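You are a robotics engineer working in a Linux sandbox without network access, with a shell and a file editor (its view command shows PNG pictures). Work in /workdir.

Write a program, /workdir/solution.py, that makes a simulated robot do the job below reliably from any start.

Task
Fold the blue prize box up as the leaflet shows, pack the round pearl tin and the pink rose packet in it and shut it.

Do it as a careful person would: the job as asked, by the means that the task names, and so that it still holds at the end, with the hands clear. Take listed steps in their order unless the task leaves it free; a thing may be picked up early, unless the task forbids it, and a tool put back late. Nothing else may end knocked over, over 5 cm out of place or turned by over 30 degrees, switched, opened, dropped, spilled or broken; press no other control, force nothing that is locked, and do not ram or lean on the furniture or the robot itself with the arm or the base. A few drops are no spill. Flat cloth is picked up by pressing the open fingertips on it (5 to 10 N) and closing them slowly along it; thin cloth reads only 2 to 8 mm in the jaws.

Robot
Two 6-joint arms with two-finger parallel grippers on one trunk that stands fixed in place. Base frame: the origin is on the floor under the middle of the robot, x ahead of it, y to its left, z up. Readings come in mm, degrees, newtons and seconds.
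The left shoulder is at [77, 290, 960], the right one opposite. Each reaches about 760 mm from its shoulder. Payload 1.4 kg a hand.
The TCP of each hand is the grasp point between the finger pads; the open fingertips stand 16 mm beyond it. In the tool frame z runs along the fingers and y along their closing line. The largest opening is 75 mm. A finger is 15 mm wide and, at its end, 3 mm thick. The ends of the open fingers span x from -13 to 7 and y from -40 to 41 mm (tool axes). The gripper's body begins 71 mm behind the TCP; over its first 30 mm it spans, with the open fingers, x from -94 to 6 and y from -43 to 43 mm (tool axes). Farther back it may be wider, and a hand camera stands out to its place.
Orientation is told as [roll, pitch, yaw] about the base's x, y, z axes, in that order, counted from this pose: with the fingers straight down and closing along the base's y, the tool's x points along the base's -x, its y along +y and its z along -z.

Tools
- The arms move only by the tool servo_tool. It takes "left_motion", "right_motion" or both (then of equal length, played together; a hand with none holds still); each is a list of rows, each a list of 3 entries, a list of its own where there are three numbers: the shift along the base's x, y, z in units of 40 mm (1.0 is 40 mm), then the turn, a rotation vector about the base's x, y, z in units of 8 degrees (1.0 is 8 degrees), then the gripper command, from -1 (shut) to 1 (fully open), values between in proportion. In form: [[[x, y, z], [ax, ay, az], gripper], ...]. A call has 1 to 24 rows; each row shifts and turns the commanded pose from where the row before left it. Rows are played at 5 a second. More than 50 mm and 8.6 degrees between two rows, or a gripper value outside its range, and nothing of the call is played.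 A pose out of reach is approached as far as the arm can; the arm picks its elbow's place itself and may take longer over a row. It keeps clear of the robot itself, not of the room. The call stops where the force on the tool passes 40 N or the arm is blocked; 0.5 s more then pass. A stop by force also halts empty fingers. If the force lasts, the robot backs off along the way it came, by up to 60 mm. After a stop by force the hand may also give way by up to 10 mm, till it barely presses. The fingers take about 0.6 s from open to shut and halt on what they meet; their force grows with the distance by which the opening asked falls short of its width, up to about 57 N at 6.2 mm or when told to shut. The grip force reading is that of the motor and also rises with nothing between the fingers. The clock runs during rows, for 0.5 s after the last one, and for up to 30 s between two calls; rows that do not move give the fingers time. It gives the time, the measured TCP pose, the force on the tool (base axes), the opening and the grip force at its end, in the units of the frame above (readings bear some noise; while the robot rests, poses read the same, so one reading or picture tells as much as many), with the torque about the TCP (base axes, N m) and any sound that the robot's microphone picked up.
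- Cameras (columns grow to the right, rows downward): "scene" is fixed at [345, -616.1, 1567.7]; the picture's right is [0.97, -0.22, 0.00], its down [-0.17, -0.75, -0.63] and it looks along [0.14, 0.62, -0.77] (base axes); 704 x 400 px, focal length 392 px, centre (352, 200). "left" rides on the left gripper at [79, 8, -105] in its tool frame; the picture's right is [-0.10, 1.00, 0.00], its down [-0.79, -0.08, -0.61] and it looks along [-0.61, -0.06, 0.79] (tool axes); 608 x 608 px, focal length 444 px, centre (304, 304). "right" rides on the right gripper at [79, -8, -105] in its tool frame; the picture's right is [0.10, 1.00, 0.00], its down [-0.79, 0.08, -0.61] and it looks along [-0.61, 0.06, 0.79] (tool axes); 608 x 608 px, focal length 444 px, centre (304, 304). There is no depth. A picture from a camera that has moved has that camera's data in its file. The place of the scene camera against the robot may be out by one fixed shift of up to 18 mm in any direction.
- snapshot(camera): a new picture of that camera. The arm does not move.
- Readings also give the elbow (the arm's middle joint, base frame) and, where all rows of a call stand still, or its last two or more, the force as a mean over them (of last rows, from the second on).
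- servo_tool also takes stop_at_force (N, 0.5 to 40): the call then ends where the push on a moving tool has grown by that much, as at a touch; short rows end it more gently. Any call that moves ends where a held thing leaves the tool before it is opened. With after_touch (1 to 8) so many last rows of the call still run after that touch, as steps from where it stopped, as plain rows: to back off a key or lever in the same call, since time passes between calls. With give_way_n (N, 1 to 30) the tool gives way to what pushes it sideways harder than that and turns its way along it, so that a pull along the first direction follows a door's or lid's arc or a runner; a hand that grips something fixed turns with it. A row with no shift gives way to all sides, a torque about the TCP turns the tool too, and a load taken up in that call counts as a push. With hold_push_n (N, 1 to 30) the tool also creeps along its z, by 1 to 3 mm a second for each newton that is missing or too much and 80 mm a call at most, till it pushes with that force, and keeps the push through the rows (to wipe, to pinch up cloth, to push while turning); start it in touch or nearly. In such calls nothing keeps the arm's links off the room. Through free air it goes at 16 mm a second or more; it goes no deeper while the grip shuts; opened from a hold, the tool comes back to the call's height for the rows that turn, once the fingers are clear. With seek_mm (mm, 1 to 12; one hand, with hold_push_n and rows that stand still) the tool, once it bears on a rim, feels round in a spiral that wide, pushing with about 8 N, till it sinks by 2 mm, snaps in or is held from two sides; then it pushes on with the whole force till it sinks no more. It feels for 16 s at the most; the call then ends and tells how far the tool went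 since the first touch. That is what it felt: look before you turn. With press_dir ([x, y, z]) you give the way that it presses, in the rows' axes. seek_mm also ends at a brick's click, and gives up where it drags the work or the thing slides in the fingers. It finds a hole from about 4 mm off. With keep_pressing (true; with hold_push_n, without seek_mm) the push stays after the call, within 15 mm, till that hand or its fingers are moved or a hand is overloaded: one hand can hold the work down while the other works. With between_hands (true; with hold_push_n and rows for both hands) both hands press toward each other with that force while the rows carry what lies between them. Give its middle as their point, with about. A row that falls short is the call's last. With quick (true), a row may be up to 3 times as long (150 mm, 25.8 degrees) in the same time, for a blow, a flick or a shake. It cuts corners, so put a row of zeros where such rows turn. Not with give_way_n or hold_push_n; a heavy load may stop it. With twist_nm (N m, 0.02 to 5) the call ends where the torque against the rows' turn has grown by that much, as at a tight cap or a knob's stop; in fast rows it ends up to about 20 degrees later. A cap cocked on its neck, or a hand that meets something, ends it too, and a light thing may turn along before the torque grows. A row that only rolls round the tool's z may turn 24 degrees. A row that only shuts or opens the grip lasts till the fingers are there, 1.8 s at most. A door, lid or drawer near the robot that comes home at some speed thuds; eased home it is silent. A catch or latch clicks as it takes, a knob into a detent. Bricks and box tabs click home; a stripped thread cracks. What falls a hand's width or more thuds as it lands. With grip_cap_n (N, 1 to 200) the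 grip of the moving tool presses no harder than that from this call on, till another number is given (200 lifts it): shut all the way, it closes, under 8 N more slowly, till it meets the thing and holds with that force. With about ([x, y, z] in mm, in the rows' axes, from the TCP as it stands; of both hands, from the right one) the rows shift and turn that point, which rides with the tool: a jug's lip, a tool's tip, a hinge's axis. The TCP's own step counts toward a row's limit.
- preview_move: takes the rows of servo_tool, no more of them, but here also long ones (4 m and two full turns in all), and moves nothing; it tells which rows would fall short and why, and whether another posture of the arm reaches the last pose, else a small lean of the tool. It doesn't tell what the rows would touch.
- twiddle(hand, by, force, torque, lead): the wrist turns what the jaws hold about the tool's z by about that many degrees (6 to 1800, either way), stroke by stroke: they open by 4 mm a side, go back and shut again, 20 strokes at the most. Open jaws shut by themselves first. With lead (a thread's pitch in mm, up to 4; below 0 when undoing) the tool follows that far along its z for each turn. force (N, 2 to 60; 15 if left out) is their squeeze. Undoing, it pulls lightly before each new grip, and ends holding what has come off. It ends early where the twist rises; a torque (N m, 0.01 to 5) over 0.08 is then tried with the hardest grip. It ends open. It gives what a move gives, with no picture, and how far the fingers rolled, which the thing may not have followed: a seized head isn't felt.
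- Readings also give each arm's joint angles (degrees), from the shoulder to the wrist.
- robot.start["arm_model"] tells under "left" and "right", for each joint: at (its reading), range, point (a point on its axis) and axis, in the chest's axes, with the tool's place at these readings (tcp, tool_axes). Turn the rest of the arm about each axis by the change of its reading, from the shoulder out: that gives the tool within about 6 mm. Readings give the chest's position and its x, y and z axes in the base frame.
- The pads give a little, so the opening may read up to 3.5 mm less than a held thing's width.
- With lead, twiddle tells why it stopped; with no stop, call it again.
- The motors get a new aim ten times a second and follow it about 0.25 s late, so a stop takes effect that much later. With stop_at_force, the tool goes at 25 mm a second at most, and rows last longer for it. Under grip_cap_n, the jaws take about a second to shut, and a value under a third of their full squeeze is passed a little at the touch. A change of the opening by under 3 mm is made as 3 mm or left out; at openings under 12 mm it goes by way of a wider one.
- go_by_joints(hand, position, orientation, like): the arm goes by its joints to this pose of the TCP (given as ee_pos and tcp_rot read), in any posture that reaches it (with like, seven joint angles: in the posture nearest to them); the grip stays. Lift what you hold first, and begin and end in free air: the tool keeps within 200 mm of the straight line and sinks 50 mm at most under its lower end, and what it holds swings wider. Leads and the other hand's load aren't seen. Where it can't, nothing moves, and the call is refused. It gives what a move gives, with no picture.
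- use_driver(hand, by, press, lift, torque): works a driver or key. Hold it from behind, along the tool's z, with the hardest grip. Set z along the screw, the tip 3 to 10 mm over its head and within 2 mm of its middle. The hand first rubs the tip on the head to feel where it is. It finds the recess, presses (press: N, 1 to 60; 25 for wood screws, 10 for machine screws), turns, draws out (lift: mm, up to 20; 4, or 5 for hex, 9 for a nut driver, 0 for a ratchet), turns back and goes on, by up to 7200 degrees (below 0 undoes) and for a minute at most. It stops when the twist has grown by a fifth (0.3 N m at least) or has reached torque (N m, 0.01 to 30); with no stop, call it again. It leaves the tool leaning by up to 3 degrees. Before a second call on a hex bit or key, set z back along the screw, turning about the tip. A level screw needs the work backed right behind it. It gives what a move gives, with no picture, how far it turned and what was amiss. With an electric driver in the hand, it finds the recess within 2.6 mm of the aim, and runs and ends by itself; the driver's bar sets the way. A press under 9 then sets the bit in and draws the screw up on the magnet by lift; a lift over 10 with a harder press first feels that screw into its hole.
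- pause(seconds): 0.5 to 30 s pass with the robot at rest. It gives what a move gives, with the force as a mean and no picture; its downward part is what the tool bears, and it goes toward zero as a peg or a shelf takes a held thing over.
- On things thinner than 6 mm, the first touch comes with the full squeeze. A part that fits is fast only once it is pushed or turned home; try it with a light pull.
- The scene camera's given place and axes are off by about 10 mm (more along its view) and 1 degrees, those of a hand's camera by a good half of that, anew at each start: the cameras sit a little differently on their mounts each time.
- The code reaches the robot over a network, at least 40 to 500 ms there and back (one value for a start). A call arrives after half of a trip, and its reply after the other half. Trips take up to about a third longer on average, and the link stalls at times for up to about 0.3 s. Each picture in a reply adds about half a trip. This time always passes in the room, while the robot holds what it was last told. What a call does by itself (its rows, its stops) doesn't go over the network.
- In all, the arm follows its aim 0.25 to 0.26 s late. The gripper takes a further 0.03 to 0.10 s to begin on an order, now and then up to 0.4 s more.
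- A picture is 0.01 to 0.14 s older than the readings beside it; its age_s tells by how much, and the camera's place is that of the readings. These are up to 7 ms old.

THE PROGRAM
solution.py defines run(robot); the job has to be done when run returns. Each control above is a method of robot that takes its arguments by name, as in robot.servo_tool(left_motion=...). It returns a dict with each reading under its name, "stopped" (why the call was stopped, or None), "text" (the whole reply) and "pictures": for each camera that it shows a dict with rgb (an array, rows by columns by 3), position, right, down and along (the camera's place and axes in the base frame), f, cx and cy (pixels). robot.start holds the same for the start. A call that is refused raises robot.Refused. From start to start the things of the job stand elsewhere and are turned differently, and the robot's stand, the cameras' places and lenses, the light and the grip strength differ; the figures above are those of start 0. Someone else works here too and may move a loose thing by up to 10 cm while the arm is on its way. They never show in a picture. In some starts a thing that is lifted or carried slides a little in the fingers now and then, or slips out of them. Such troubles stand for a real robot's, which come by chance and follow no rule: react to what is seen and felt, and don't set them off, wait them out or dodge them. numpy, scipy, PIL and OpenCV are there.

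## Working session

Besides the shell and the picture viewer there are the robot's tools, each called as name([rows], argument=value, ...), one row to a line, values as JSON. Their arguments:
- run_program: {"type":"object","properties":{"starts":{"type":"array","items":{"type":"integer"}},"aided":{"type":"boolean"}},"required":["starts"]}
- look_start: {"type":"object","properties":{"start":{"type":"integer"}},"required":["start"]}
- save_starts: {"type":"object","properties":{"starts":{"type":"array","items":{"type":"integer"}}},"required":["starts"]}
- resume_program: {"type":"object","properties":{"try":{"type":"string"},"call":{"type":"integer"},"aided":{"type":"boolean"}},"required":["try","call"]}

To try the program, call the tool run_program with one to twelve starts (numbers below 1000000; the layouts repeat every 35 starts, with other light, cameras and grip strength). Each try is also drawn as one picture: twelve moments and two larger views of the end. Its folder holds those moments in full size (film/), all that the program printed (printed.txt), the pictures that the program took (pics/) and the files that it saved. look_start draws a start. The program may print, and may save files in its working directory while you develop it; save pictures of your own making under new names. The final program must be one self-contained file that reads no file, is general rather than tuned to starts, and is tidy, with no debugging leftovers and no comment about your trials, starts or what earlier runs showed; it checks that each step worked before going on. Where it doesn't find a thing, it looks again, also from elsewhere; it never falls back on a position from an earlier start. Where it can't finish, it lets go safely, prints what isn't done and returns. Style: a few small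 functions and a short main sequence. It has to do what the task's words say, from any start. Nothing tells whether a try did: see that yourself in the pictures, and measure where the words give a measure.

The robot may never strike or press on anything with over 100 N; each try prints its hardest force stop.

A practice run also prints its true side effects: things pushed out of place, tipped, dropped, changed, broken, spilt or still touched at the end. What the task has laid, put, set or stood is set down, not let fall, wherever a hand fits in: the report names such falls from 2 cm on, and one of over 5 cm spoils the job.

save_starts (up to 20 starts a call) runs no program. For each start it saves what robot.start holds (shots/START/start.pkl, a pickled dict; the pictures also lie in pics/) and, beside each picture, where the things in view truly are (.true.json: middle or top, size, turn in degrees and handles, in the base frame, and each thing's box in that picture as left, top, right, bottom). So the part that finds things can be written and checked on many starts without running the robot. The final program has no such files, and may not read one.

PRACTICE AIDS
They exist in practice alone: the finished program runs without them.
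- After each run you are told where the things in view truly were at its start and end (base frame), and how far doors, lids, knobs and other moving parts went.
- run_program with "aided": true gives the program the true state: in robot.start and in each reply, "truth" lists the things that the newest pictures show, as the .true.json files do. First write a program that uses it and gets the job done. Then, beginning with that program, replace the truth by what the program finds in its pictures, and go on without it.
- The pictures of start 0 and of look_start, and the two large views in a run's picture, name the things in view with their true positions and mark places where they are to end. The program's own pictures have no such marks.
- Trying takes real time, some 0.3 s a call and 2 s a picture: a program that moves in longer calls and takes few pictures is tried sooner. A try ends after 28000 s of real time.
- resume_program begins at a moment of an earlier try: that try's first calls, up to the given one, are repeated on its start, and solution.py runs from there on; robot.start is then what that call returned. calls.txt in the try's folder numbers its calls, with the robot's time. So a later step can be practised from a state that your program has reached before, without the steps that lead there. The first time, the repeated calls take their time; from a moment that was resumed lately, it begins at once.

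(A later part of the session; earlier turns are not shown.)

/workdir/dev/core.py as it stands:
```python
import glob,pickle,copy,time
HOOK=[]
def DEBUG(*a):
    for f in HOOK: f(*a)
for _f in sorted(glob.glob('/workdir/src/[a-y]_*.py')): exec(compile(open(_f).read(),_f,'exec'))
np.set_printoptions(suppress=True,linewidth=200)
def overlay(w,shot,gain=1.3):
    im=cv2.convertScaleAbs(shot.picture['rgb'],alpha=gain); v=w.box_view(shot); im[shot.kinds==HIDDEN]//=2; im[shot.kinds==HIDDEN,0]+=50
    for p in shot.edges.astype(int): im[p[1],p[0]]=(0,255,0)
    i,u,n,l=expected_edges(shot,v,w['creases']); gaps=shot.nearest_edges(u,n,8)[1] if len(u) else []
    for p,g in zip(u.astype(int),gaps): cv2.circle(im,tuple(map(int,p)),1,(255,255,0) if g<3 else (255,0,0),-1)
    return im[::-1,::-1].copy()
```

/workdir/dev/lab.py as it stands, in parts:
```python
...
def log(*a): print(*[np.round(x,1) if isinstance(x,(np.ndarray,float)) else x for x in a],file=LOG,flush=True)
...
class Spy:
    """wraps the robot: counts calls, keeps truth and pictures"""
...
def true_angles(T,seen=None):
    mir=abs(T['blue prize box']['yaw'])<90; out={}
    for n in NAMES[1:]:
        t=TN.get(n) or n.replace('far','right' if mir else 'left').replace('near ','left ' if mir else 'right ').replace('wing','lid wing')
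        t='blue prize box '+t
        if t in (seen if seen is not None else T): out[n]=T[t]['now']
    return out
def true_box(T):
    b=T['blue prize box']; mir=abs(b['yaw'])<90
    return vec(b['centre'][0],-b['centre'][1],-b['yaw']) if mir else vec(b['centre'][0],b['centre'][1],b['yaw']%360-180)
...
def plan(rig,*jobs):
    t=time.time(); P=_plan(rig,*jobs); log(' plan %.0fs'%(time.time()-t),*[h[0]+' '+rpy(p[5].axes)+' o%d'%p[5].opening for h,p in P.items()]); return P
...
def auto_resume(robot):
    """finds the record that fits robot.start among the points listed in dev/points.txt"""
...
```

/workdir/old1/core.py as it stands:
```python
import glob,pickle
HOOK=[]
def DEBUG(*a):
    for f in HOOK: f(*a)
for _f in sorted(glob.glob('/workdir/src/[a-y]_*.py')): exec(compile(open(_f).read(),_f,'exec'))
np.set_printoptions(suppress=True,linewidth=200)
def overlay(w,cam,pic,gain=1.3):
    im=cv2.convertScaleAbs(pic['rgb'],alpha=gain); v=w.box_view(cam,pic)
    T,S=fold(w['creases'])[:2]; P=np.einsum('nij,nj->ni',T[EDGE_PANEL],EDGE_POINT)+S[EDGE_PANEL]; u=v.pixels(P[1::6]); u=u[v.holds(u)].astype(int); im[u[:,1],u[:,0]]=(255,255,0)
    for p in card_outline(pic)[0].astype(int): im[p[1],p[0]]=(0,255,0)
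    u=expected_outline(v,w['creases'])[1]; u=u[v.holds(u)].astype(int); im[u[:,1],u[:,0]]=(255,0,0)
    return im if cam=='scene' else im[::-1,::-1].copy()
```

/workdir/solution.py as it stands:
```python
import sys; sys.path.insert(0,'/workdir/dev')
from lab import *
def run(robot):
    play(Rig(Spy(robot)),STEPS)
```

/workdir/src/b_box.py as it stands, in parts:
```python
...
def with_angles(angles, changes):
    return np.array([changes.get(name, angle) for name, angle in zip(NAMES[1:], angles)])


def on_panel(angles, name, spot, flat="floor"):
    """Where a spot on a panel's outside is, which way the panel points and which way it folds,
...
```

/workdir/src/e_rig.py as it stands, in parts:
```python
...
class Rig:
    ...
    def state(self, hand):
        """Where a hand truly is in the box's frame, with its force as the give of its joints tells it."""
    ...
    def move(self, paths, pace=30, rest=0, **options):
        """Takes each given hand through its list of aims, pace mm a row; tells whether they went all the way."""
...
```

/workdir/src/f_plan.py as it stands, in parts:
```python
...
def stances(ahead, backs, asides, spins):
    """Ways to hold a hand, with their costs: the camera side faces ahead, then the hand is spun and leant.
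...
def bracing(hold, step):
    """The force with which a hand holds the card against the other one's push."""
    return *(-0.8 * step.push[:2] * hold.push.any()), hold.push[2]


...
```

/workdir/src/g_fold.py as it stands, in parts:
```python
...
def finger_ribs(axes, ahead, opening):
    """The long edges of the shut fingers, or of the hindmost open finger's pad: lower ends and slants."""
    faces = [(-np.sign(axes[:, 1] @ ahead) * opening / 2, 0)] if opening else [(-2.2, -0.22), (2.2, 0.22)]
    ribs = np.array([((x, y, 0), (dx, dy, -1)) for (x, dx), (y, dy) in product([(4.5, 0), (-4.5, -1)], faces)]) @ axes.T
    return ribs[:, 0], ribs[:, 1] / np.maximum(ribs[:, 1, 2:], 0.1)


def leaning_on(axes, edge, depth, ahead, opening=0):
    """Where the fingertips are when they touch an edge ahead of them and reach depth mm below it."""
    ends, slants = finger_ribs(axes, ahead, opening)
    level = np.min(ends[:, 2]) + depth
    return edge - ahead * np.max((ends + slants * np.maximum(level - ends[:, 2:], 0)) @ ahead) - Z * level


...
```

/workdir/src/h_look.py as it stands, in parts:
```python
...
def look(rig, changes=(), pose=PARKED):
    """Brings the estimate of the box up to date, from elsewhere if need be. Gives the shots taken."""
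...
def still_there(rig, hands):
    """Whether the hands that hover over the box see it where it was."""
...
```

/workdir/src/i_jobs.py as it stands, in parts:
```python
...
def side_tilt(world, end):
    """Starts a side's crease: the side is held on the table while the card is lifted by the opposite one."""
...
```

```bash
cd /workdir; V='^ plan\|^ glance\|^ *?' bash dev/L 070
```

```text
#### runs/070_start11
look 12 0.98 (505,-162,-5) e(3,9,0.6)
look 15 0.98 (506,-162,-5) e(4,9,0.5)
look 18 0.97 (504,-161,-5) e(2,10,0.7)
gift 18 tin 1.08 (441,187,0) e(-6,12,38)
gift 18 packet 0.58 (312,-75,-90) e(-307,430,81)
gift 21 packet 0.58 (312,-75,-90) e(-307,430,81)
gift 24 packet 0.88 (627,-492,10) e(8,13,1)
== 25 putting the pearl tin aside t=40 gift 28 tin 0.75 (451,181,0) e(4,6,38)
 ! 30 ['stopped in row 11 (left hand): the held thing left the tool; the commanded pose is now the measured one']
look 35 0.97 (506,-162,-5) e(4,9,0.6)
gift 35 tin 0.76 (493,251,0) e(-6,10,28)
== 35 putting the pearl tin aside t=60 gift 38 tin 0.78 (493,250,0) e(-6,9,28)
look 44 0.97 (506,-162,-5) e(4,9,0.6)
gift 44 tin 0.76 (531,256,0) e(-3,9,-13)
== 44 moving the box t=79 look 53 0.92 (400,2,-1) e(1,8,0.7)
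== 53 moving the box t=100 look 61 0.92 (391,15,-1) e(-1,8,1.4)
table 334 [-608 312] 720
== 61 far side t=113 look 83 0.88 (393,17,-0) e(-1,9,0.6) FS=14
== 83 far side t=150 look 104 0.90 (393,17,-0) e(-1,8,0.8) FS=80
== 104 near side t=193 look 123 0.82 (395,16,1) e(-1,8,1.0) NS=81
== 123 far front ear t=232 look 139 0.93 (396,15,1) e(-0,8,1.0) FFE=86/86
== 139 near front ear t=266 look 155 0.92 (396,12,1) e(-0,7,1.1) NFE=90/89
== 155 far back ear t=297 look 171 0.89 (394,11,2) e(-1,7,0.7) FFE=84/77 FBE=84/84
== 171 near back ear t=329 look 185 0.90 (393,14,3) e(-0,7,1.1) FFE=79/77 NBE=87/89
== 185 front t=356  ! 210 ['heard: click, click']
look 214 0.92 (392,8,3) e(-2,9,0.7) front=89/90 rim=66/82 inner=106/97 FS=91 FFE=90/90 NS=90
== 214 moving the box t=406 look 222 0.91 (389,82,0) e(-3,8,1.2) rim=68/82 inner=110/97 FFE=85/90 NS=93/92 NFE=86/90
== 222 far wing t=424 look 233 0.90 (390,84,0) e(-2,8,1.2) rim=69/82 inner=119/97 FFE=85/90 FW=10/10 NFE=86/90
== 233 far wing t=455 look 257 0.91 (390,83,0) e(-3,7,1.1) rim=69/82 inner=121/97 FFE=84/90 FW=90/87 NFE=86/90
== 257 near wing t=499 look 279 0.90 (390,84,2) e(-2,8,1.7) rim=69/82 inner=121/97 FFE=84/90 NS=95/91 NFE=86/90 NW=87/84
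== 279 moving the box t=544 look 287 0.85 (434,78,0) e(-3,8,1.1) rim=69/82 inner=121/97 FFE=84/90 NFE=85/90
== 287 back t=562 look 296 0.68 (431,81,1) e(-2,9,1.6) rim=68/82 inner=122/97 back=13 FFE=83/90 NFE=85/90
== 296 flap t=587 look 320 0.89 (431,81,0) e(-3,8,1.4) rim=68/82 inner=122/97 flap=67/68 FFE=83/90 NFE=85/90
== 320 back t=631 look 338 0.85 (434,82,2) e(-2,10,0.9) rim=68/82 inner=122/97 back=43 lid=11/12 FFE=83/90 NFE=85/90
== 338 packing the pearl tin t=663 gift 341 tin 0.86 (531,256,0) e(-3,9,-13)
look 347 0.83 (439,84,3) e(-3,10,0.6) rim=68/82 inner=122/97 FS=92/89 FFE=84/90 NFE=85/90
gift 347 tin 0.60 (477,108,0) e(-3,6,-14)
gift 350 tin 0.64 (476,112,0) e(-4,10,-14)
== 350 packing the rose packet t=688 gift 353 packet 0.72 (621,-497,8) e(2,8,-1)
look 360 0.61 (439,33,3) e(-2,9,0.6) rim=67/82 inner=124/97 back=41/31 flap=68/54 FFE=83/90 NFE=85/90
look 363 0.60 (438,33,3) e(-3,9,0.7) rim=67/82 inner=123/97 back=41/31 lid=12/7 flap=70/54 FFE=85/90 NFE=86/90 NW=80/84
look 366 0.40 (442,-11,3) e(1,-35,0.7) rim=68/82 inner=122/97 back=45/31 lid=14/7 flap=68/54 FFE=84/90 NFE=85/90
FAILED the box is not to be made out
366 front=90 rim=82 inner=97 back=31 lid=7 flap=54 FS=89 FFE=90 FBE=84 FW=87 NS=91 NFE=90 NBE=88 NW=84 x=441 y=24 yaw=2
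real 1242 s
#### runs/070_start15
look 12 0.98 (454,-70,6) e(-7,6,0.9)
look 15 0.97 (453,-71,6) e(-8,5,0.8)
look 18 0.98 (452,-69,6) e(-9,7,0.9)
gift 18 tin 0.95 (344,235,0) e(-16,6,-10)
gift 18 packet 0.72 (585,-470,-83) e(-3,5,3)
== 19 putting the pearl tin aside t=31 gift 22 tin 0.78 (343,234,0) e(-17,5,-10)
look 28 0.96 (453,-70,6) e(-8,6,0.8)
gift 28 tin 0.56 (356,282,0) e(-13,-6,-10)
gift 31 tin 0.82 (360,291,0) e(-9,3,-10)
== 31 moving the box t=55 look 41 0.98 (397,14,1) e(-11,5,0.5)
table 274 [-556 352] 624
== 41 far side t=77 look 64 0.92 (394,14,-1) e(-12,4,0.9) FS=15
== 64 far side t=115 look 84 0.92 (394,14,-1) e(-12,4,0.5) FS=80
== 84 near side t=158 look 108 0.82 (396,13,-1) e(-11,4,0.5) NS=81
== 108 far front ear t=198 look 124 0.93 (391,13,-1) e(-11,4,0.7) FFE=85/85
== 124 near front ear t=233 look 138 0.92 (387,11,-2) e(-12,4,0.2) NFE=88/87
== 138 far back ear t=262 look 154 0.93 (384,13,-2) e(-12,4,0.2) FBE=84/84
== 154 near back ear t=295 look 168 0.90 (383,14,-1) e(-12,4,0.2) NBE=87/88
== 168 front t=323  ! 186 ['stopped in row 8 (left hand): the held thing left the tool; the commanded pose is now the measured one']
 ! 190 ['heard: click, click']
look 195 0.95 (374,6,-1) e(-12,5,0.9) front=89/90 rim=66/81 inner=107/98 FS=92 FFE=90/90 NS=91
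== 195 moving the box t=373 look 203 0.90 (382,80,-1) e(-13,5,0.3) rim=56/80 inner=109/99
== 203 far wing t=392 look 214 0.90 (383,84,-1) e(-13,5,1.1) rim=58/80 inner=114/99 FW=10/11 NFE=86/90
== 214 far wing t=428 look 236 0.91 (384,83,-1) e(-13,5,1.0) rim=60/80 inner=117/99 FW=92/89 NFE=85/90
== 236 near wing t=472 look 260 0.91 (384,83,-0) e(-12,5,0.8) rim=63/80 inner=120/99 NFE=85/90 NW=90/88
== 260 back t=521 look 269 0.78 (380,85,-0) e(-12,5,0.6) rim=64/80 inner=122/99 back=12/13 NFE=85/90
== 269 flap t=545 look 290 0.94 (380,85,-0) e(-12,5,0.8) rim=66/80 inner=124/99 flap=67/68 NFE=84/90
== 290 back t=587 look 311 0.77 (379,84,-0) e(-13,5,0.7) rim=62/79 inner=128/100 back=44/44 lid=11/12 FFE=86/90 NFE=85/90
== 311 packing the pearl tin t=624 gift 314 tin 0.75 (363,289,0) e(-6,1,-10)
look 320 0.86 (379,83,-0) e(-13,4,0.7) rim=62/79 inner=128/100 FS=92/89 FFE=85/90 NFE=85/90
gift 320 tin 0.64 (412,105,0) e(-13,1,-9)
== 320 packing the rose packet t=647 gift 324 packet 0.71 (579,-489,-83) e(-9,-14,3)
look 331 0.74 (383,22,-0) e(-13,-4,0.7) front=86/90 rim=62/79 inner=129/100 back=39/31 lid=12/8 flap=67/54 FS=89 FFE=83/90 FW=94/89 NFE=85/90 NBE=89/85
gift 331 packet 0.40 (684,-450,-60) e(333,-450,-61)
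gift 334 packet 0.40 (684,-449,-60) e(333,-449,-61)
gift 337 packet 0.40 (684,-449,-60) e(333,-449,-61)
gift 340 packet 0.74 (343,-7,0) e(-8,-7,-1)
== 340 packing the rose packet t=688 gift 343 packet 0.83 (345,-2,3) e(-6,-2,2)
look 349 0.84 (382,24,0) e(-13,-1,0.1) front=81/90 rim=64/80 inner=129/100 back=39/32 flap=68/54 FFE=82/90 FBE=80/84 FW=96/89 NFE=84/90 NBE=89/85
gift 349 packet 0.47 (372,-15,-40) e(2,-3,-40)
gift 352 packet 0.46 (368,-22,-3) e(-2,-10,-3)
gift 355 packet 0.46 (368,-22,-3) e(-2,-10,-3)
gift 358 packet 0.76 (359,-18,3) e(-11,-6,3)
== 358 lid t=722 == 358 moving the box t=722 look 366 0.75 (382,75,-0) e(-13,4,0.9) front=86/90 rim=62/80 inner=132/99 back=36/35 lid=7/9 flap=60/54 FFE=84/90 FW=93/89 NFE=85/90 NBE=89/85
look 394 0.91 (379,82,-1) e(-12,5,0.4) front=89/90 rim=64/80 inner=131/99 back=90/87 lid=89/92 flap=86/87 FS=93/89 FFE=85/90 FW=93/89 NFE=85/90 NBE=83
DONE
394 front=90 rim=80 inner=99 back=87 lid=92 flap=87 FS=89 FFE=90 FBE=90 FW=89 NS=89 NFE=90 NBE=85 NW=88 x=391 y=77
real 1338 s
#### runs/070_start22
look 12 0.99 (452,55,9) e(-12,6,1.1)
look 15 0.98 (453,57,9) e(-11,8,1.1)
look 18 0.97 (452,56,9) e(-12,7,1.1)
gift 18 tin 0.87 (432,359,0) e(-21,7,33)
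gift 18 packet 1.10 (576,-317,-3) e(-9,8,1)
== 19 moving the box t=31 look 29 0.98 (400,21,2) e(-11,8,1.0)
== 29 moving the box t=55 look 37 0.98 (391,15,1) e(-10,7,1.2)
table 226 [-472 452] 592
== 37 far side t=69 look 52 0.94 (388,14,1) e(-11,7,1.3)
== 52 far side t=95 look 67 0.94 (387,13,2) e(-12,6,1.5)
== 67 far side t=121 look 88 0.94 (385,16,0) e(-12,7,1.2) FS=15
== 88 near side t=159 look 108 0.94 (385,16,0) e(-13,6,1.3) FS=19 NS=10
== 108 far side t=197 look 129 0.92 (386,15,0) e(-11,5,1.0) FS=81
== 129 near side t=241 look 148 0.93 (385,16,0) e(-12,6,1.1) NS=14
== 148 near side t=281 look 170 0.86 (385,16,0) e(-12,6,1.2) NS=76
== 170 far front ear t=326 look 186 0.94 (383,15,0) e(-12,6,1.0) FFE=86/86
== 186 near front ear t=359 look 200 0.91 (382,15,0) e(-12,6,1.0) NFE=88/88
== 200 far back ear t=389 look 216 0.91 (374,17,-1) e(-12,5,1.0) FFE=83/75 FBE=87/86
== 216 near back ear t=421 look 230 0.89 (373,17,-1) e(-12,5,1.5) FFE=77/75 NBE=89/90
== 230 front t=449  ! 252 ['heard: click, click']
 ! 253 ['stopped in row 4 (left hand): the held thing left the tool; the commanded pose is now the measured one']
look 257 0.95 (367,15,0) e(-13,7,1.0) front=88/90 rim=69/83 inner=104/96 FS=91 FFE=90/90 NS=91
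== 257 moving the box t=499 look 265 0.93 (386,81,-2) e(-15,7,1.3) rim=66/82 inner=108/98 FFE=86/90
== 265 far wing t=518 look 276 0.91 (389,85,-3) e(-15,7,1.4) rim=66/81 inner=116/98 FW=10/10
== 276 near wing t=549 look 287 0.91 (390,88,-3) e(-15,7,1.5) rim=68/81 inner=122/98 NW=14/10
== 287 far wing t=580 look 311 0.90 (391,87,-3) e(-15,7,1.2) rim=68/81 inner=121/98 FFE=85/90 FW=95/94
== 311 near wing t=628 look 328 0.90 (389,89,-2) e(-15,8,1.5) rim=69/81 inner=121/98 FFE=84/90 NW=20/19
== 328 near wing t=663 look 350 0.89 (387,90,-2) e(-14,7,1.1) rim=69/81 inner=121/98 FFE=83/90 NW=95/94
== 350 back t=710 look 359 0.76 (382,86,-3) e(-15,6,1.1) rim=69/81 inner=120/98 back=14/14 FFE=83/90
== 359 flap t=735 look 380 0.95 (382,87,-3) e(-14,6,1.3) rim=70/81 inner=120/98 flap=73/73 FFE=82/90 NFE=93/90
== 380 back t=778 look 398 0.82 (379,90,-4) e(-15,7,1.2) rim=66/80 inner=123/99 back=45 lid=13/13 FFE=83/90 NFE=94/90
== 398 packing the pearl tin t=812 gift 401 tin 0.83 (437,357,0) e(-16,5,33)
look 407 0.86 (384,90,-3) e(-15,6,1.7) front=86/90 rim=66/80 inner=123/99 FFE=84/90 FW=96/93 NFE=95/90
gift 407 tin 0.64 (423,111,0) e(-14,3,73)
== 407 packing the rose packet t=833 gift 410 packet 0.89 (576,-315,-2) e(-9,10,2)
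look 417 0.74 (389,29,-4) e(-14,4,0.9) front=85/90 rim=67/80 inner=124/99 back=39/31 flap=75/58 FFE=83/90 FW=99/93 NFE=95/90
gift 417 packet 0.45 (389,17,-93) e(11,19,-88)
gift 420 packet 0.47 (397,-6,-90) e(19,-4,-85)
gift 423 packet 0.47 (397,-6,-90) e(19,-4,-85)
gift 426 packet 0.77 (365,9,-3) e(-13,11,2)
== 426 lid t=870 == 426 moving the box t=870 look 434 0.75 (387,78,-2) e(-14,7,1.5) front=85/90 rim=68/80 inner=124/100 back=36/34 lid=7/10 flap=68/59 FFE=84/90 FW=98/93 NFE=96/90
look 460 0.93 (386,83,-2) e(-14,7,1.5) front=88/90 rim=69/80 inner=125/100 back=89/88 lid=89/95 flap=87/85 FFE=85/90 FW=98/93 NFE=98/90
DONE
460 front=90 rim=80 inner=100 back=88 lid=95 flap=85 FS=90 FFE=90 FBE=90 FW=93 NS=90 NFE=90 NBE=90 NW=94 x=400 y=76 yaw=-4
real 1539 s
#### runs/070_start5
look 12 0.99 (320,-24,-7) e(3,-9,-2.6)
look 15 0.97 (322,-26,-7) e(5,-11,-2.5)
look 18 0.99 (319,-25,-6) e(2,-10,-2.4)
gift 18 tin 0.82 (361,249,0) e(17,-15,54)
gift 18 packet 0.92 (525,-371,-43) e(-11,-22,-1)
== 19 putting the pearl tin aside t=31 gift 22 tin 0.86 (361,255,0) e(17,-9,54)
look 28 0.98 (320,-27,-6) e(3,-12,-2.3)
gift 28 tin 0.52 (573,207,0) e(239,-97,53)
gift 31 tin 0.83 (355,290,0) e(21,-14,53)
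== 31 moving the box t=60 look 39 0.98 (389,8,-2) e(4,-15,-2.2)
table 194 [-492 432] 560
== 39 far side t=77 look 55 0.94 (388,8,-2) e(4,-14,-2.0)
== 55 far side t=102 look 71 0.94 (387,6,-2) e(3,-16,-2.0)
== 71 far side t=129 look 93 0.94 (386,8,-3) e(3,-15,-1.7) FS=13
== 93 near side t=168 look 114 0.92 (388,8,-3) e(3,-16,-2.5) FS=16 NS=10
== 114 far side t=207 look 135 0.92 (388,7,-3) e(3,-16,-1.8) FS=80
== 135 near side t=251 look 154 0.90 (388,7,-3) e(3,-16,-2.7) NS=15
== 154 near side t=290 look 172 0.73 (388,7,-2) e(2,-15,-2.4) NS=80
== 172 far front ear t=329 look 188 0.93 (381,6,-2) e(3,-16,-2.4) FFE=88/87
== 188 near front ear t=364 look 202 0.90 (376,7,-2) e(2,-16,-2.4) NFE=90/90
== 202 far back ear t=394 look 218 0.94 (372,8,-3) e(3,-15,-2.7) FBE=87/87
== 218 near back ear t=427 look 233 0.85 (370,8,-2) e(3,-16,-2.1) NBE=90/90
== 233 front t=457  ! 256 ['heard: click, click']
look 260 0.94 (358,6,-4) e(2,-14,-2.6) front=90/90 rim=66/81 inner=106/98 FS=91 FFE=90/90 NS=90
== 260 moving the box t=504 look 268 0.93 (387,82,-1) e(5,-15,-1.9) rim=63/80 inner=111/99
== 268 far wing t=524 look 279 0.92 (388,84,-2) e(5,-15,-2.6) rim=65/80 inner=118/99 FW=11/10
== 279 near wing t=555 look 290 0.89 (389,85,-2) e(4,-15,-2.0) rim=64/80 inner=121/99 NW=14/10
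== 290 far wing t=587 look 313 0.92 (390,84,-2) e(5,-16,-2.1) rim=65/80 inner=125/99 FFE=85/90 FW=84/82
== 313 far wing t=635 look 331 0.91 (390,84,-2) e(4,-15,-2.0) rim=66/80 inner=124/99 FFE=84/90 FW=85/82
== 331 near wing t=668 look 342 0.89 (390,84,-2) e(4,-15,-2.0) rim=66/80 inner=123/99 FFE=84/90 NFE=85/90 NW=14/10
== 342 near wing t=695 look 353 0.87 (390,84,-2) e(4,-15,-2.0) rim=67/80 inner=123/99 FFE=84/90 NFE=84/90 NW=14/10
== 353 near wing t=722 look 364 0.87 (390,84,-2) e(4,-15,-2.0) rim=68/80 inner=122/99 FFE=83/90 NFE=83/90 NW=14/10
== 364 near wing t=749 look 375 0.88 (390,84,-2) e(4,-14,-2.0) rim=68/80 inner=122/99 FFE=83/90 NFE=83/90 NW=14/10
FAILED near wing did not come off
375 front=90 rim=80 inner=99 FS=90 FFE=90 FBE=86 FW=82 NS=89 NFE=90 NBE=89 NW=10 x=386 y=98
real 1323 s
```

```bash
cd /workdir; bash dev/L 070_start5 39,93; bash dev/L 070_start22 37,75
```

```text
#### runs/070_start5
look 39 0.98 (389,8,-2) e(4,-15,-2.2)
== 39 far side t=77  ? left: row 13, 14, 15, 16, 17, 18, 19 (row 13: the other arm
 ? left: row 14, 15, 16, 17, 18, 19 (row 14: the other arm
 plan 7s l lean(-9,10) yaw -92 o74 r lean(-0,-30) yaw 27 o0
 glance 45 0.98 1726 (-0.2,-0.5,0.0) (-0,-0.1,-0.1)
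46 . 3 m(-1,1,1) l(-101,29,6) r(99,-12,2)
47 . 4 m(-0,1,-1) l(-101,29,17) r(99,-12,1) FS=3 tilt=3
48 . 5 m(-0,1,-0) l(-101,29,24) r(99,-12,1) FS=4
49 . 6 m(-1,1,-0) l(-100,29,37) r(99,-12,1) back=2 FS=7 tilt=7
50 . 7 m(-1,0,0) l(-97,30,48) r(99,-12,1) FS=10 NS=2 x=387 tilt=10
51 . 8 m(-33,11,-15) l(-63,19,80) r(96,-12,2) back=0 FS=0 NS=1 x=384 tilt=0
look 55 0.94 (388,8,-2) e(4,-14,-2.0)
== 55 far side t=102  ? left: row 13, 14, 15, 16, 17, 18, 19 (row 13: the other arm
 ? left: row 14, 15, 16, 17, 18, 19 (row 14: the other arm
 plan 7s r lean(-9,-10) yaw 92 o74 l lean(-0,30) yaw -0 o0
 glance 61 0.98 1853 (-0.9,1.5,-1.2) (2.6,-0.7,-0.4)
62 . 3 m(-1,6,-0) r(-102,-36,7) l(102,16,5)
63 . 4 m(-1,7,3) r(-101,-37,13) l(102,16,5)
64 . 5 m(-1,7,0) r(-100,-37,24) l(102,16,6) FS=4 tilt=4
65 . 6 m(-2,7,-0) r(-98,-37,37) l(102,16,5) back=2 FS=7 tilt=7
66 . 7 m(-2,6,1) r(-97,-36,48) l(102,16,5) FS=10 x=386 tilt=10
67 . 8 m(-34,-19,-16) r(-62,-11,80) l(102,16,6) back=0 FS=0 x=384 tilt=0
look 71 0.94 (387,6,-2) e(3,-16,-2.0)
== 71 far side t=129  ? left: row 13, 14, 15, 16, 17, 18, 19 (row 13: the other arm
 ? left: row 14, 15, 16, 17, 18, 19 (row 14: the other arm
 plan 7s r lean(-9,-10) yaw 92 o74 l lean(-0,30) yaw -0 o0
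 glance 77 0.98 1845 (-0.7,1.4,-0.3) (0.4,0.2,-0.3)
78 . 3 m(-1,7,-0) r(-101,-37,7) l(101,15,5)
79 . 4 m(-1,7,1) r(-100,-37,15) l(101,16,5) FS=2 tilt=2
80 . 5 m(-1,7,1) r(-100,-37,23) l(101,16,5) FS=4 tilt=4
81 . 6 m(-2,7,1) r(-98,-37,36) l(101,16,6) back=2 FS=7 tilt=7
82 . 7 m(-2,7,0) r(-96,-37,48) l(101,15,5) FS=10 x=386 tilt=10
83 . 8 m(-2,6,1) r(-93,-36,63) l(102,15,5) back=4 FS=14 NS=3 tilt=14
84 . 9 m(-3,-1,0) r(-83,-29,94) l(102,15,5) back=6 FS=22 x=391 tilt=22
85 . 10 m(-5,-6,-1) r(-66,-24,131) l(102,15,5) back=10 FS=32 x=399 tilt=33
86 . 11 m(-2,-7,6) r(-46,-23,157) l(102,15,6) back=13 FS=42 NS=5 x=408 tilt=42
87 . 12 m(-2,-7,5) r(-46,-23,158) l(102,15,6)
88 . 13 m(-3,-8,-1) r(-75,-22,116) l(101,14,5) front=2 back=7 FS=28 NS=4 x=395 tilt=28
89 . 14 m(-8,-5,-2) r(-87,-25,69) l(101,15,5) back=1 FS=6 NS=1 x=384 tilt=5
90 . 18 m(1,-1,-0) r(-119,-29,88) o 72.6 l(104,13,88) FS=14 tilt=0
look 93 0.94 (386,8,-3) e(3,-15,-1.7) FS=13
== 93 near side t=168  ? right: row 7, 8, 9, 10, 11, 12, 13, 14, 15, 16, 17, 18, 19, 20, 21 (row 7: the robot's bod
 plan 8s r lean(4,-30) yaw 88 o73 l lean(-0,20) yaw -122 o0
#### runs/070_start22
look 37 0.98 (391,15,1) e(-10,7,1.2)
== 37 far side t=69  ? right: row 14, 15, 16, 17, 18, 19 (row 14: the other arm
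 plan 5s r lean(-9,-10) yaw 92 o74 l lean(-0,30) yaw -0 o0
 glance 42 0.99 1593 (0.3,0.5,-1.0) (1.8,-1.1,-0.1)
43 . 3 m(0,1,-4) r(-103,-31,11) l(101,14,1)
44 . 4 m(-0,1,3) r(-103,-31,13) l(101,14,1)
45 . 5 m(-0,1,2) r(-102,-31,22) l(101,14,1) FS=3 tilt=3
46 . 6 m(-0,2,2) r(-101,-32,35) l(101,13,1) back=2 FS=6 tilt=6
47 . 7 m(-0,2,2) r(-100,-32,47) l(101,14,1) FS=8 NS=2 tilt=8
48 . 8 m(-36,-11,-16) r(-61,-19,80) l(100,14,1) back=0 FS=-0 x=399 tilt=0
look 52 0.94 (388,14,1) e(-11,7,1.3)
== 52 far side t=95  ? right: row 14, 15, 16, 17, 18, 19 (row 14: the other arm
 plan 6s r lean(-9,-10) yaw 92 o74 l lean(-0,30) yaw -0 o0
 glance 57 0.98 1595 (0.3,0.2,-0.3) (0.6,-0.5,-0.2)
58 . 3 m(-1,1,-4) r(-102,-31,11) l(101,12,0) NS=-0
59 . 4 m(-0,1,3) r(-101,-31,13) l(101,12,1)
60 . 5 m(-0,1,2) r(-101,-31,23) l(101,12,1) FS=3 tilt=3
61 . 6 m(-1,1,1) r(-100,-31,35) l(101,12,1) back=2 FS=6 tilt=6
62 . 7 m(-1,2,1) r(-98,-32,48) l(101,12,1) FS=9 NS=2 tilt=9
63 . 8 m(-36,-14,-15) r(-60,-16,80) l(101,12,1) back=0 FS=0 tilt=0
look 67 0.94 (387,13,2) e(-12,6,1.5)
== 67 far side t=121  ? right: row 14, 15, 16, 17, 18, 19 (row 14: the other arm
 plan 5s r lean(-9,-10) yaw 92 o74 l lean(-0,30) yaw -0 o0
 glance 72 0.98 1587 (0.3,0.1,-0.1) (0.2,-0.2,-0.1)
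73 . 3 m(0,4,-4) r(-103,-34,11) l(99,14,0) x=397
74 . 4 m(-0,4,3) r(-102,-34,13) l(99,14,0)
75 . 5 m(-0,4,0) r(-102,-34,24) l(99,14,1) FS=3 tilt=3
```

```bash
cd /workdir; bash dev/L 070_start5 135,165; bash dev/L 070_start5 290,342; bash dev/L 070_start22 311,340
```

```text
#### runs/070_start5
look 135 0.92 (388,7,-3) e(3,-16,-1.8) FS=80
== 135 near side t=251  plan 12s r lean(-8,-30) yaw 95 o74 l lean(-0,20) yaw -0 o0
 glance 139 0.98 1596 (0.2,0.5,0.2) (0.6,-0.1,-0.4)
140 . 3 m(8,9,2) r(-109,-49,7) l(-1,24,5)
141 . 4 m(-9,9,0) r(-100,-49,20) l(-3,25,4) NS=23
142 . 5 m(-6,8,4) r(-101,-48,26) l(-1,24,4) NS=33
143 . 6 m(2,6,4) r(-106,-46,33) l(-0,23,5) NS=39
144 . 7 m(-17,-13,-9) r(-81,-27,51) l(-1,23,5) NS=15
145 . 8 m(-15,-9,-7) r(-71,-31,48) l(-1,23,5)
146 . 9 m(4,4,5) r(-79,-44,34) l(-1,23,5)
147 . 10 m(7,6,7) r(-73,-46,29) l(-1,23,5)
148 . 11 m(7,2,6) r(-64,-42,23) l(-1,23,5)
150 . 12 m(2,-1,5) r(-59,-39,25) l(-1,23,5)
151 . 16 m(3,-0,1) r(-91,-40,84) l(2,19,85)
look 154 0.90 (388,7,-3) e(3,-16,-2.7) NS=15
== 154 near side t=290  plan 13s r lean(-7,-30) yaw 94 o72 l lean(-0,20) yaw -0 o0
 glance 158 0.98 1586 (-0.1,0.2,0.1) (-0,-0.3,-0.3)
159 . 3 m(-2,3,2) r(-99,-43,7) l(-0,23,5)
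160 . 4 m(-0,4,1) r(-98,-44,20) l(-2,24,4) NS=32
161 . 5 m(2,4,4) r(-98,-44,26) l(-1,24,4) NS=45
162 . 6 m(4,4,4) r(-96,-44,33) l(1,22,5) NS=61
163 . 7 m(2,4,2) r(-81,-44,38) l(1,22,5) NS=82
164 . 8 m(3,4,2) r(-71,-44,38) l(0,23,5) NS=97
165 . 9 m(2,4,1) r(-59,-44,35) l(1,22,5) NS=115
#### runs/070_start5
look 290 0.89 (389,85,-2) e(4,-15,-2.0) rim=64/80 inner=121/99 NW=14/10
== 290 far wing t=587  plan 8s r lean(8,-20) yaw -93 o73 l lean(-15,19) yaw -147 o0
 glance 295 0.96 1246 (-1.2,0.6,0.2) (-1.3,0.5,0.3)
296 . 3 m(1,3,3) r(88,-208,4) l(0,-168,4)
297 . 4 m(4,3,-2) r(84,-208,20) l(-0,-168,4) FW=38
298 . 5 m(1,4,3) r(86,-209,23) l(-0,-168,4) FW=47
299 . 6 m(3,4,2) r(82,-209,29) l(-0,-169,4) FW=67
300 . 7 m(4,4,3) r(75,-209,32) l(-0,-168,4) FW=84
301 . 8 m(0,3,0) r(68,-208,32) l(-0,-169,4) FW=95
302 . 9 m(-6,3,-1) r(66,-208,31) l(-0,-169,4) FW=99
303 . 9 m(-3,3,-1) r(62,-208,31) l(-0,-168,4) FW=105
304 . 10 m(-5,2,-2) r(57,-207,28) l(-0,-169,4) FW=116
305 . 10 m(-0,2,-0) r(53,-207,26) l(-1,-169,4) FW=125
306 . 11 m(-1,0,-2) r(47,-205,21) l(-1,-169,4) FW=138
308 . 12 m(0,0,-2) r(46,-205,21) l(-1,-169,4)
309 . 16 m(3,5,-0) r(71,-210,85) l(-1,-174,87) FW=82
look 313 0.92 (390,84,-2) e(5,-16,-2.1) rim=65/80 inner=125/99 FFE=85/90 FW=84/82
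== 313 far wing t=635  ? right: row 9, 10, 11, 12, 13 (row 9: the other arm
 ? right: row 9, 10, 11, 12, 13, 14 (row 9: the other arm
 ? right: row 9, 10, 11, 12, 13 (row 9: the other arm
 plan 10s r lean(0,-20) yaw 0 o0 l lean(-0,30) yaw -153 o0
 glance 320 0.89 2130 (-0.8,0.3,0.1) (-0.9,0.5,0.2)
321 . 3 m(0,2,-1) r(96,-207,31) l(9,-171,5) FW=86
322 . 4 m(25,3,1) r(62,-207,30) l(10,-170,5) FW=129
323 . 5 m(18,2,-1) r(61,-207,30) l(9,-171,5)
324 . 6 m(12,3,-5) r(60,-208,29) l(8,-171,5)
325 . 7 m(11,3,-7) r(56,-208,25) l(8,-171,5) FW=137
327 . 8 m(11,4,-7) r(56,-209,25) l(8,-171,5)
328 . 12 m(4,3,-0) r(90,-208,85) l(9,-173,85) FW=82
look 331 0.91 (390,84,-2) e(4,-15,-2.0) rim=66/80 inner=124/99 FFE=84/90 FW=85/82
== 331 near wing t=668  plan 9s r lean(-8,-30) yaw -85 o73 l lean(-0,20) yaw -0 o0
 glance 336 0.94 1758 (-1,0.9,0.1) (-0.3,0.8,0.2)
337 . 3 m(19,7,3) r(-108,-212,5) l(-3,-170,4)
look 342 0.89 (390,84,-2) e(4,-15,-2.0) rim=66/80 inner=123/99 FFE=84/90 NFE=85/90 NW=14/10
== 342 near wing t=695  plan 8s r lean(-8,-30) yaw -85 o73 l lean(-0,20) yaw -0 o0
#### runs/070_start22
look 311 0.90 (391,87,-3) e(-15,7,1.2) rim=68/81 inner=121/98 FFE=85/90 FW=95/94
== 311 near wing t=628  plan 8s r lean(-4,-30) yaw -88 o73 l lean(-0,20) yaw -0 o0
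 glance 316 0.92 1948 (-0.8,0.4,0.2) (-0.5,0.2,0.5)
317 . 3 m(10,1,-2) r(-99,-206,7) l(-8,-168,2)
318 . 4 m(-7,-1,-0) r(-92,-204,16) l(-9,-168,2) NW=21
319 . 5 m(-4,-1,2) r(-94,-204,22) l(-8,-168,2) NW=33
320 . 6 m(3,0,6) r(-100,-205,25) l(-8,-167,2) NW=37
321 . 7 m(13,1,8) r(-103,-206,26) l(-8,-166,2) NW=39
322 . 7 m(13,1,7) r(-102,-206,27) l(-8,-167,2) NW=41
323 . 7 m(12,1,6) r(-101,-206,29) l(-7,-167,2) NW=44
look 328 0.90 (389,89,-2) e(-15,8,1.5) rim=69/81 inner=121/98 FFE=84/90 NW=20/19
== 328 near wing t=663  plan 9s r lean(-2,-30) yaw -89 o71 l lean(-0,20) yaw -0 o0
 glance 333 0.94 2035 (-0.4,0.7,0.2) (-0.3,0.4,0.2)
334 . 3 m(1,-2,-1) r(-90,-203,7) l(-8,-167,2) NW=19 x=402
335 . 4 m(0,-2,-1) r(-90,-203,17) l(-8,-168,3) NW=34
336 . 5 m(1,-1,1) r(-90,-204,23) l(-7,-167,2) NW=46 y=83
337 . 6 m(7,-1,4) r(-95,-204,25) l(-7,-166,2) NW=54
338 . 6 m(3,-1,1) r(-90,-204,28) l(-7,-167,2) NW=61
339 . 7 m(-1,-2,-0) r(-76,-203,33) l(-7,-166,2) NW=85
340 . 8 m(2,-2,0) r(-71,-203,32) l(-7,-167,2) NW=94
```

```bash
cd /workdir; cat dev/x1.py; ls -d runs/05* runs/06* | tr '\n' ' '; grep -l "x1" runs/0[56]*/solution.py
```

```text
from lab import *
import core
def pry(g,N,opening,spins,backs,bear,angles=(2,4,6,8,10,13,16),rows=2,rising=1.5,hold=12):
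    w=g.world; side,other='far side','near side'
    steps=[({side:0,other:0},0,N,3)]+[({side:a,other:min(a/3,4)},min(1.3,a*.17),N,rows) for a in angles]
    def stroke(arc):
        route,_=sweeping(arc,None,opening,rising)
        def r(axes):
            p=route(axes)
            for k in (1,2): p[k].push=p[k].push+(3-bear)*Z
            return p
        return r,stances(X,backs,SIDEWAYS,spins)
    jobs=[fold_job(w,roles,stroke,other,(-139.4,30*HANDS[roles[0]]),steps,(105,15*HANDS[roles[1]]),hold,side) for roles in ROLES]
    out=[]
    def h(rig,kind,a,paths=None):
        if kind in HANDS:
            s=rig.state(kind); out.append('%.0f/%.0f(%.0f,%.0f)'%(s.tip[2],Spy.me.T['blue prize box']['tilt'],s.push[0],s.push[2]))
    HOOK[:]=[h]
    try:
        P=core._plan(g,*jobs) if hasattr(core,'_plan') else core.plan(g,*jobs); follow(g,P)
    except Failed as e: out.append(str(e))
    look(g); HOOK[:]=[hook]
    log('PRY',N,opening,spins,backs,bear,*out,'FS',true_angles(Spy.me.T).get('far side'))
def direct(g,end,N,back=5,angles=(5,10,16,22),opening=75,panel='side',bear=3):
    w=g.world; side=end+' '+panel; f=ENDS[end]
    steps=[({side:0},0,N,3)]+[({side:a},min(4,a*.4),N,2) for a in angles]
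    def stroke(arc):
        route,_=sweeping(arc,None,opening)
        def r(axes):
            p=route(axes)
            for k in (1,2): p[k].push=p[k].push+(3-bear)*Z
            return p
        return r,stances(-f*X,[back,back+4],SIDEWAYS,(90,-90))
    if panel=='side': jobs=[fold_job(w,roles,stroke,side,(139.4*f,40*HANDS[roles[0]]),steps,(0,20*HANDS[roles[1]]),16) for roles in ROLES]
    else: jobs=[fold_job(w,ROLES[1],stroke,side,(126.9*f,-205),steps,(0,-170),13)]
    out=[]
    def h(rig,kind,a,paths=None):
        if kind in HANDS:
            s=rig.state(kind); out.append('%.0f/%.0f(%.0f,%.0f)'%(s.tip[2],true_angles(Spy.me.T).get(side,-99),s.push[0],s.push[2]))
    HOOK[:]=[h]
    try: follow(g,core.plan(g,*jobs))
    except Failed as e: out.append(str(e))
    look(g,{side:2}); HOOK[:]=[hook]
    log('DIRECT',side,N,back,*out,'rest',true_angles(Spy.me.T).get(side),true_box(Spy.me.T))
runs/050_start15 runs/051_start15 runs/052_start15 runs/053_start15 runs/054_start15 runs/055_start15 runs/056_start15 runs/057_start15 runs/058_start15 runs/059_start15 runs/060_start15 runs/061_start11 runs/061_start22 runs/061_start5 runs/061_start7 runs/062_start11 runs/062_start15 runs/062_start22 runs/062_start5 runs/062_start7 runs/063_start11 runs/063_start15 runs/063_start22 runs/063_start5 runs/063_start7 runs/064_start5 runs/065_start5 runs/066_start11 runs/066_start15 runs/066_start22 runs/066_start5 runs/066_start7 runs/067_start7 runs/068_start7 runs/069_start7 runs/064_start5/solution.py
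runs/065_start5/solution.py
```

```bash
cd /workdir; cat runs/064_start5/solution.py; grep 'PRY\|DIRECT' runs/064_start5/log.txt runs/065_start5/log.txt | cut -c24-250; bash dev/L 070_start15 45,58;  bash dev/L 070_start11 66,76
```

```text
import sys; sys.path.insert(0,'/workdir/dev')
from x1 import *
def run(robot):
    g=resume(robot,'063_start5',36)
    pry(g,6,0,(90,-90),[8],3)
    pry(g,10,0,(90,-90),[8],3)
    pry(g,6,0,(90,-90),[8],7)
    pry(g,6,75,(90,-90),[6],5)
    pry(g,10,75,(90,-90),[6],5)
    pry(g,6,0,[0],[0],5)
    pry(g,6,0,[0],[7],5)
    pry(g,6,0,(90,-90),[16],5)
    pry(g,8,0,(90,-90),[8],5,angles=[16],rows=2)
:PRY 6 0 (90, -90) [8] 3 -1/0(6,-2) 9/2(6,0) 18/4(6,-0) 27/6(6,-0) 35/8(6,-0) 42/10(6,0) 62/0(2,-0) 72/0(-0,0) 89/0(0,-1) FS -0.0
:PRY 10 0 (90, -90) [8] 3 -1/0(10,-4) 9/2(10,0) 18/4(9,-0) 27/6(9,-0) 35/8(9,-0) 44/10(9,-1) 72/0(2,0) FS 0.0
:PRY 6 0 (90, -90) [8] 7 3/0(7,-8) 10/2(5,0) 18/4(5,0) 27/6(4,1) 36/8(4,1) 47/0(2,-0) 59/0(-0,1) 69/0(-0,-0) 89/0(0,-0) FS -0.0
:PRY 6 75 (90, -90) [6] 5 4/0(6,-4) 13/2(6,0) 21/4(6,1) 30/7(6,1) 38/8(6,1) 48/11(6,-0) 59/13(6,-0) 69/16(6,1) 93/0(0,-1) FS 0.3
:PRY 10 75 (90, -90) [6] 5 2/0(10,-4) 11/2(10,1) 20/4(10,1) 29/7(10,1) 39/9(10,-0) 45/10(9,0) 48/11(0,0) FS 3.7
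:PRY 6 0 [0] [0] 5 the hands cannot get at it FS 3.7
:PRY 6 0 [0] [7] 5 the hands cannot get at it FS 3.7
:PRY 6 0 (90, -90) [16] 5 14/0(0,0) FS 1.6
:PRY 8 0 (90, -90) [8] 5 -1/0(7,-4) 79/0(3,-0) FS 0.3
:DIRECT far side 6.5 5 9/0(-7,-3) 11/2(-7,2) 17/9(-7,3) 23/0(-0,1) rest 0.0 [384.  21.   0.]
:DIRECT near side 6.5 5 7/0(6,-3) 8/2(6,3) 20/0(2,4) 31/0(-1,1) rest 0.3 [384.  21.   0.]
:DIRECT far wing 9 5 5/0(-9,-1) 11/9(-8,2) 23/0(-2,0) rest 0.5 [400.  17.   1.]
:DIRECT near wing 6.5 5 the hands cannot get at it rest 0.4 [400.  17.   1.]
:DIRECT far side 9 5 7/0(-9,-2) 11/4(-9,1) 15/10(-9,2) 16/0(-3,0) rest 0.0 [399.  16.   2.]
:DIRECT near side 9 5 6/-0(9,-3) 11/6(9,1) 15/12(10,2) 55/0(1,1) rest 0.1 [397.  16.   2.]
#### runs/070_start15
 glance 48 0.98 1684 (-0.9,1.2,0.5) (0.5,-0.8,-0.3)
49 . 3 m(-4,6,4) r(-99,-36,3) l(101,14,3)
50 . 4 m(-1,7,3) r(-98,-37,13) l(101,14,3) FS=3 tilt=3
51 . 5 m(-1,7,3) r(-98,-37,22) l(101,14,3) FS=5 tilt=5
52 . 6 m(-2,7,0) r(-96,-37,37) l(101,14,3) back=2 FS=8 NS=2 tilt=8
53 . 7 m(-2,6,1) r(-94,-36,48) l(101,14,3) FS=11 x=410 tilt=11
54 . 8 m(-4,2,-1) r(-89,-32,66) l(101,14,3) back=4 FS=15 NS=4 tilt=16
55 . 9 m(-6,-3,-3) r(-78,-27,98) l(100,14,3) back=7 lid=3 FS=24 FW=2 x=416 tilt=24
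56 . 10 m(-7,-7,-2) r(-62,-23,133) l(100,15,3) back=10 FS=34 x=423 y=11 tilt=35
57 . 11 m(-2,-9,5) r(-43,-21,160) l(100,15,4) back=12 lid=5 FS=43 FW=4 NS=5 x=432 yaw=-2 tilt=44
58 . 12 m(-2,-9,5) r(-43,-21,159) l(100,15,4)
#### runs/070_start11
 glance 67 0.95 1930 (0.7,0.8,-0.1) (-0.5,0.1,-0.6)
68 . 3 m(-1,-6,5) l(-102,36,2) r(101,-14,5) NS=-3
69 . 4 m(-0,-6,2) l(-101,36,13) r(101,-14,5) FS=2 NS=-0 tilt=3
70 . 5 m(-1,-6,1) l(-100,36,24) r(101,-14,5) FS=5 tilt=5
71 . 6 m(-1,-6,1) l(-100,36,35) r(101,-14,5) back=2 FS=8 NS=2 tilt=8
72 . 7 m(-2,-6,1) l(-97,36,48) r(101,-14,5) FS=10 tilt=10
73 . 8 m(-1,-5,0) l(-95,35,64) r(101,-14,5) back=4 FS=14 NS=4 x=395 tilt=14
74 . 9 m(-3,-3,-1) l(-84,33,95) r(101,-14,5) back=6 lid=2 FS=22 FW=2 x=399 tilt=23
75 . 10 m(-3,2,-1) l(-68,28,131) r(102,-13,5) back=10 FS=32 x=407 tilt=33
76 . 11 m(0,2,5) l(-49,28,158) r(102,-14,5) back=13 lid=6 FS=42 FW=5 NS=6 x=416 tilt=42
```

```bash
cd /workdir; cat > dev/x2.py <<'EOF'
from lab import *
import core
def trial(g,hold,N=6,back=9,aside=-10,bear=3,angles=(2,4,7,9,10,11,12,13,15,18),rows=2,opening=75,spin=90,T=1.3,label=''):
    w=g.world; axes=stances(X,[back],[aside],[spin])[0][1]; out=[]
    def aim(a,n,extra=0*Z):
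        edge,o,f=on_panel(with_angles(0*w['creases'],{'far side':a,'near side':min(a/4,3)}),'near side',(-139.4,-30),'far side')
        return Aim(leaning_on(axes,edge,0,X,opening),axes,opening,min(T,a*.15)*f-n*o+extra,rows)
    def go(*A,**k): g.move({'right':list(A),'left':[hold.but(push=bracing(hold,a)) for a in A]},**k)
    def h():
        s=g.state('right'); A=true_angles(Spy.me.T); t=Spy.me.T['blue prize box']['tilt']
        z=s.tip[2]+np.min(finger_ribs(s.axes,X,opening)[0][:,2]); e=183*np.sin(np.radians(t))+48*np.sin(np.radians(t+A['near side']))
        return t,z-e,s.push
    seat=aim(0,0)
    go(seat.but(vec(-14,0,50)),seat.but(vec(-14,0,8)),seat.but(-10*X,push=-3*Z,rows=3),aim(0,N,-3*Z).but(rows=4))
    h0=h()[1]
    if bear>3: go(aim(0,N,-bear*Z)); out.append('b%.1f'%(h()[1]-h0))
    ok=True
    for a in angles:
        go(aim(a,N)); t,d,p=h(); out.append('%.0f:%.1f(%.0f,%.1f)'%(t,d-h0,p[0],p[2]))
        if t<a/2-1: ok=False; break
    if ok: go(aim(5,N),aim(1,N),aim(0,0).but(rows=4))
    else: go(g.state('right').but(15*Z,push=0*Z,opening=opening))
    go(seat.but(vec(-14,0,60)))
    log('ok ' if ok else 'BAD',label,*out,'rest',true_angles(Spy.me.T).get('far side'),true_box(Spy.me.T))
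def setup(g):
    P=core.plan(g,side_tilt(g.world,'far')[1]); g.move({h:p[:4] for h,p in P.items()},pace=40,rest=1); still_there(g,P); g.robot.snapshot(camera='scene')
    g.go('left',*P['left'][4:7]); return P['left'][6]
EOF
echo "070_start5 39" >> dev/points.txt
cat > solution.py <<'EOF'
import sys; sys.path.insert(0,'/workdir/dev')
from x2 import *
def run(robot):
    g=auto_resume(robot); look(g); hold=setup(g)
    for k in ({'angles':(2,4,7,7,7,7,7,7,7,7)},{},{},{'bear':15},{'back':5},{'back':20},{'aside':0},{'aside':-25},{'N':3.5},{'N':10},{'angles':(3,18),'rows':5}):
        trial(g,hold,label=str(k),**k)
EOF
```

```text
(no output)
```

resume_program(try="070_start5", call=39, aided=true)

```text
start 5: the program ran to its end; ended at 157 s after 65 calls; force stops 4, the hardest at 41 N; side effects: prize box is still touched; picture: runs/071_start5/film.png
truly, at the start (base frame, mm): blue prize box middle [317.0, -15.0, 751.0], turned 176.0 degrees; round pearl tin middle [344.0, 264.0, 760.0], turned -54.0 degrees; blue prize box inside top [317.0, -17.0, 753.0], turned 176.0 degrees; blue prize box wall top middle [327.0, 117.0, 751.0], turned to -0.0 degrees (shut 90.0, open 0.0); blue prize box front wall middle [325.0, 90.0, 751.0], turned to -0.0 degrees (shut 90.0, open 0.0); blue prize box inner wall middle [329.0, 144.0, 751.0], turned to 0.0 degrees (shut 90.0, open 0.0); blue prize box right front ear middle [210.0, 100.0, 751.0], turned to -0.0 degrees (shut 90.0, open 0.0); blue prize box back wall middle [309.0, -121.0, 751.0], turned to -0.0 degrees (shut 90.0, open 0.0); blue prize box lid middle [302.0, -221.0, 751.0], turned to 0.0 degrees (shut 90.0, open 0.0); blue prize box left front ear middle [441.0, 83.0, 751.0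], turned to -0.0 degrees (shut 90.0, open 0.0); blue prize box left back ear middle [424.0, -129.0, 751.0], turned to 0.0 degrees (shut 90.0, open 0.0); blue prize box right back ear middle [194.0, -112.0, 751.0], turned to 0.0 degrees (shut 90.0, open 0.0); blue prize box right side middle [202.0, -7.0, 751.0], turned to 0.0 degrees (shut 90.0, open 0.0); blue prize box left lid wing middle [406.0, -232.0, 751.0], turned to 0.0 degrees (shut 90.0, open 0.0); blue prize box right lid wing middle [196.0, -216.0, 751.0], turned to 0.0 degrees (shut 90.0, open 0.0); blue prize box left side middle [433.0, -24.0, 751.0], turned to 0.0 degrees (shut 90.0, open 0.0)
truly, at the end (base frame, mm): blue prize box middle [398.0, 23.0, 751.0], turned 178.0 degrees; round pearl tin middle [334.0, 304.0, 760.0], turned -53.0 degrees; blue prize box inside top [398.0, 21.0, 753.0], turned 178.0 degrees; pink rose packet middle [536.0, -349.0, 760.0], turned -42.0 degrees; blue prize box left side middle [514.0, 19.0, 752.0], turned to 0.2 degrees (shut 90.0, open 0.0); blue prize box front wall middle [401.0, 129.0, 752.0], turned to 0.1 degrees (shut 90.0, open 0.0); blue prize box left front ear middle [517.0, 127.0, 752.0], turned to 0.1 degrees (shut 90.0, open 0.0); blue prize box wall top middle [402.0, 156.0, 752.0], turned to 0.4 degrees (shut 90.0, open 0.0); blue prize box back wall middle [395.0, -83.0, 751.0], turned to 0.0 degrees (shut 90.0, open 0.0); blue prize box left back ear middle [510.0, -86.0, 752.0], turned to 0.1 degrees (shut 90.0, open 0.0); blue prize box inner wall middle [403.0, 183.0, 752.0], turned to -0.0 degrees (shut 90.0, open 0.0); blue prize box right side middle [282.0, 26.0, 752.0], turned to 0.0 degrees (shut 90.0, open 0.0); blue prize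 box right front ear middle [286.0, 134.0, 752.0], turned to 0.0 degrees (shut 90.0, open 0.0); box leaflet middle [661.0, 27.0, 883.0], turned -83.0 degrees; blue prize box right back ear middle [279.0, -79.0, 752.0], turned to 0.1 degrees (shut 90.0, open 0.0); blue prize box lid middle [392.0, -183.0, 752.0], turned to -0.0 degrees (shut 90.0, open 0.0)
truly, parts that move: blue prize box wall top turns from 90 (shut) to 0 (open) degrees: -0 at the start, -0 to 0.5 on the way, 0.4 at the end; blue prize box front wall turns from 90 (shut) to 0 (open) degrees: -0 at the start, -0 to 0.2 on the way, 0.1 at the end; blue prize box inner wall turns from 90 (shut) to 0 (open) degrees: 0 at the start, 0 to 0 on the way, -0 at the end; blue prize box right front ear turns from 90 (shut) to 0 (open) degrees: -0 at the start, -0 to 0.1 on the way, 0 at the end; blue prize box back wall turns from 90 (shut) to 0 (open) degrees: -0 at the start, -0 to 0.1 on the way, 0 at the end; blue prize box lid turns from 90 (shut) to 0 (open) degrees: 0 at the start, 0 to 0 on the way, -0 at the end; blue prize box left front ear turns from 90 (shut) to 0 (open) degrees: -0 at the start, -0 to 0.1 on the way, 0.1 at the end; blue prize box left back ear turns from 90 (shut) to 0 (open) degrees: 0 at the start, 0 to 0.1 on the way, 0.1 at the end
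```

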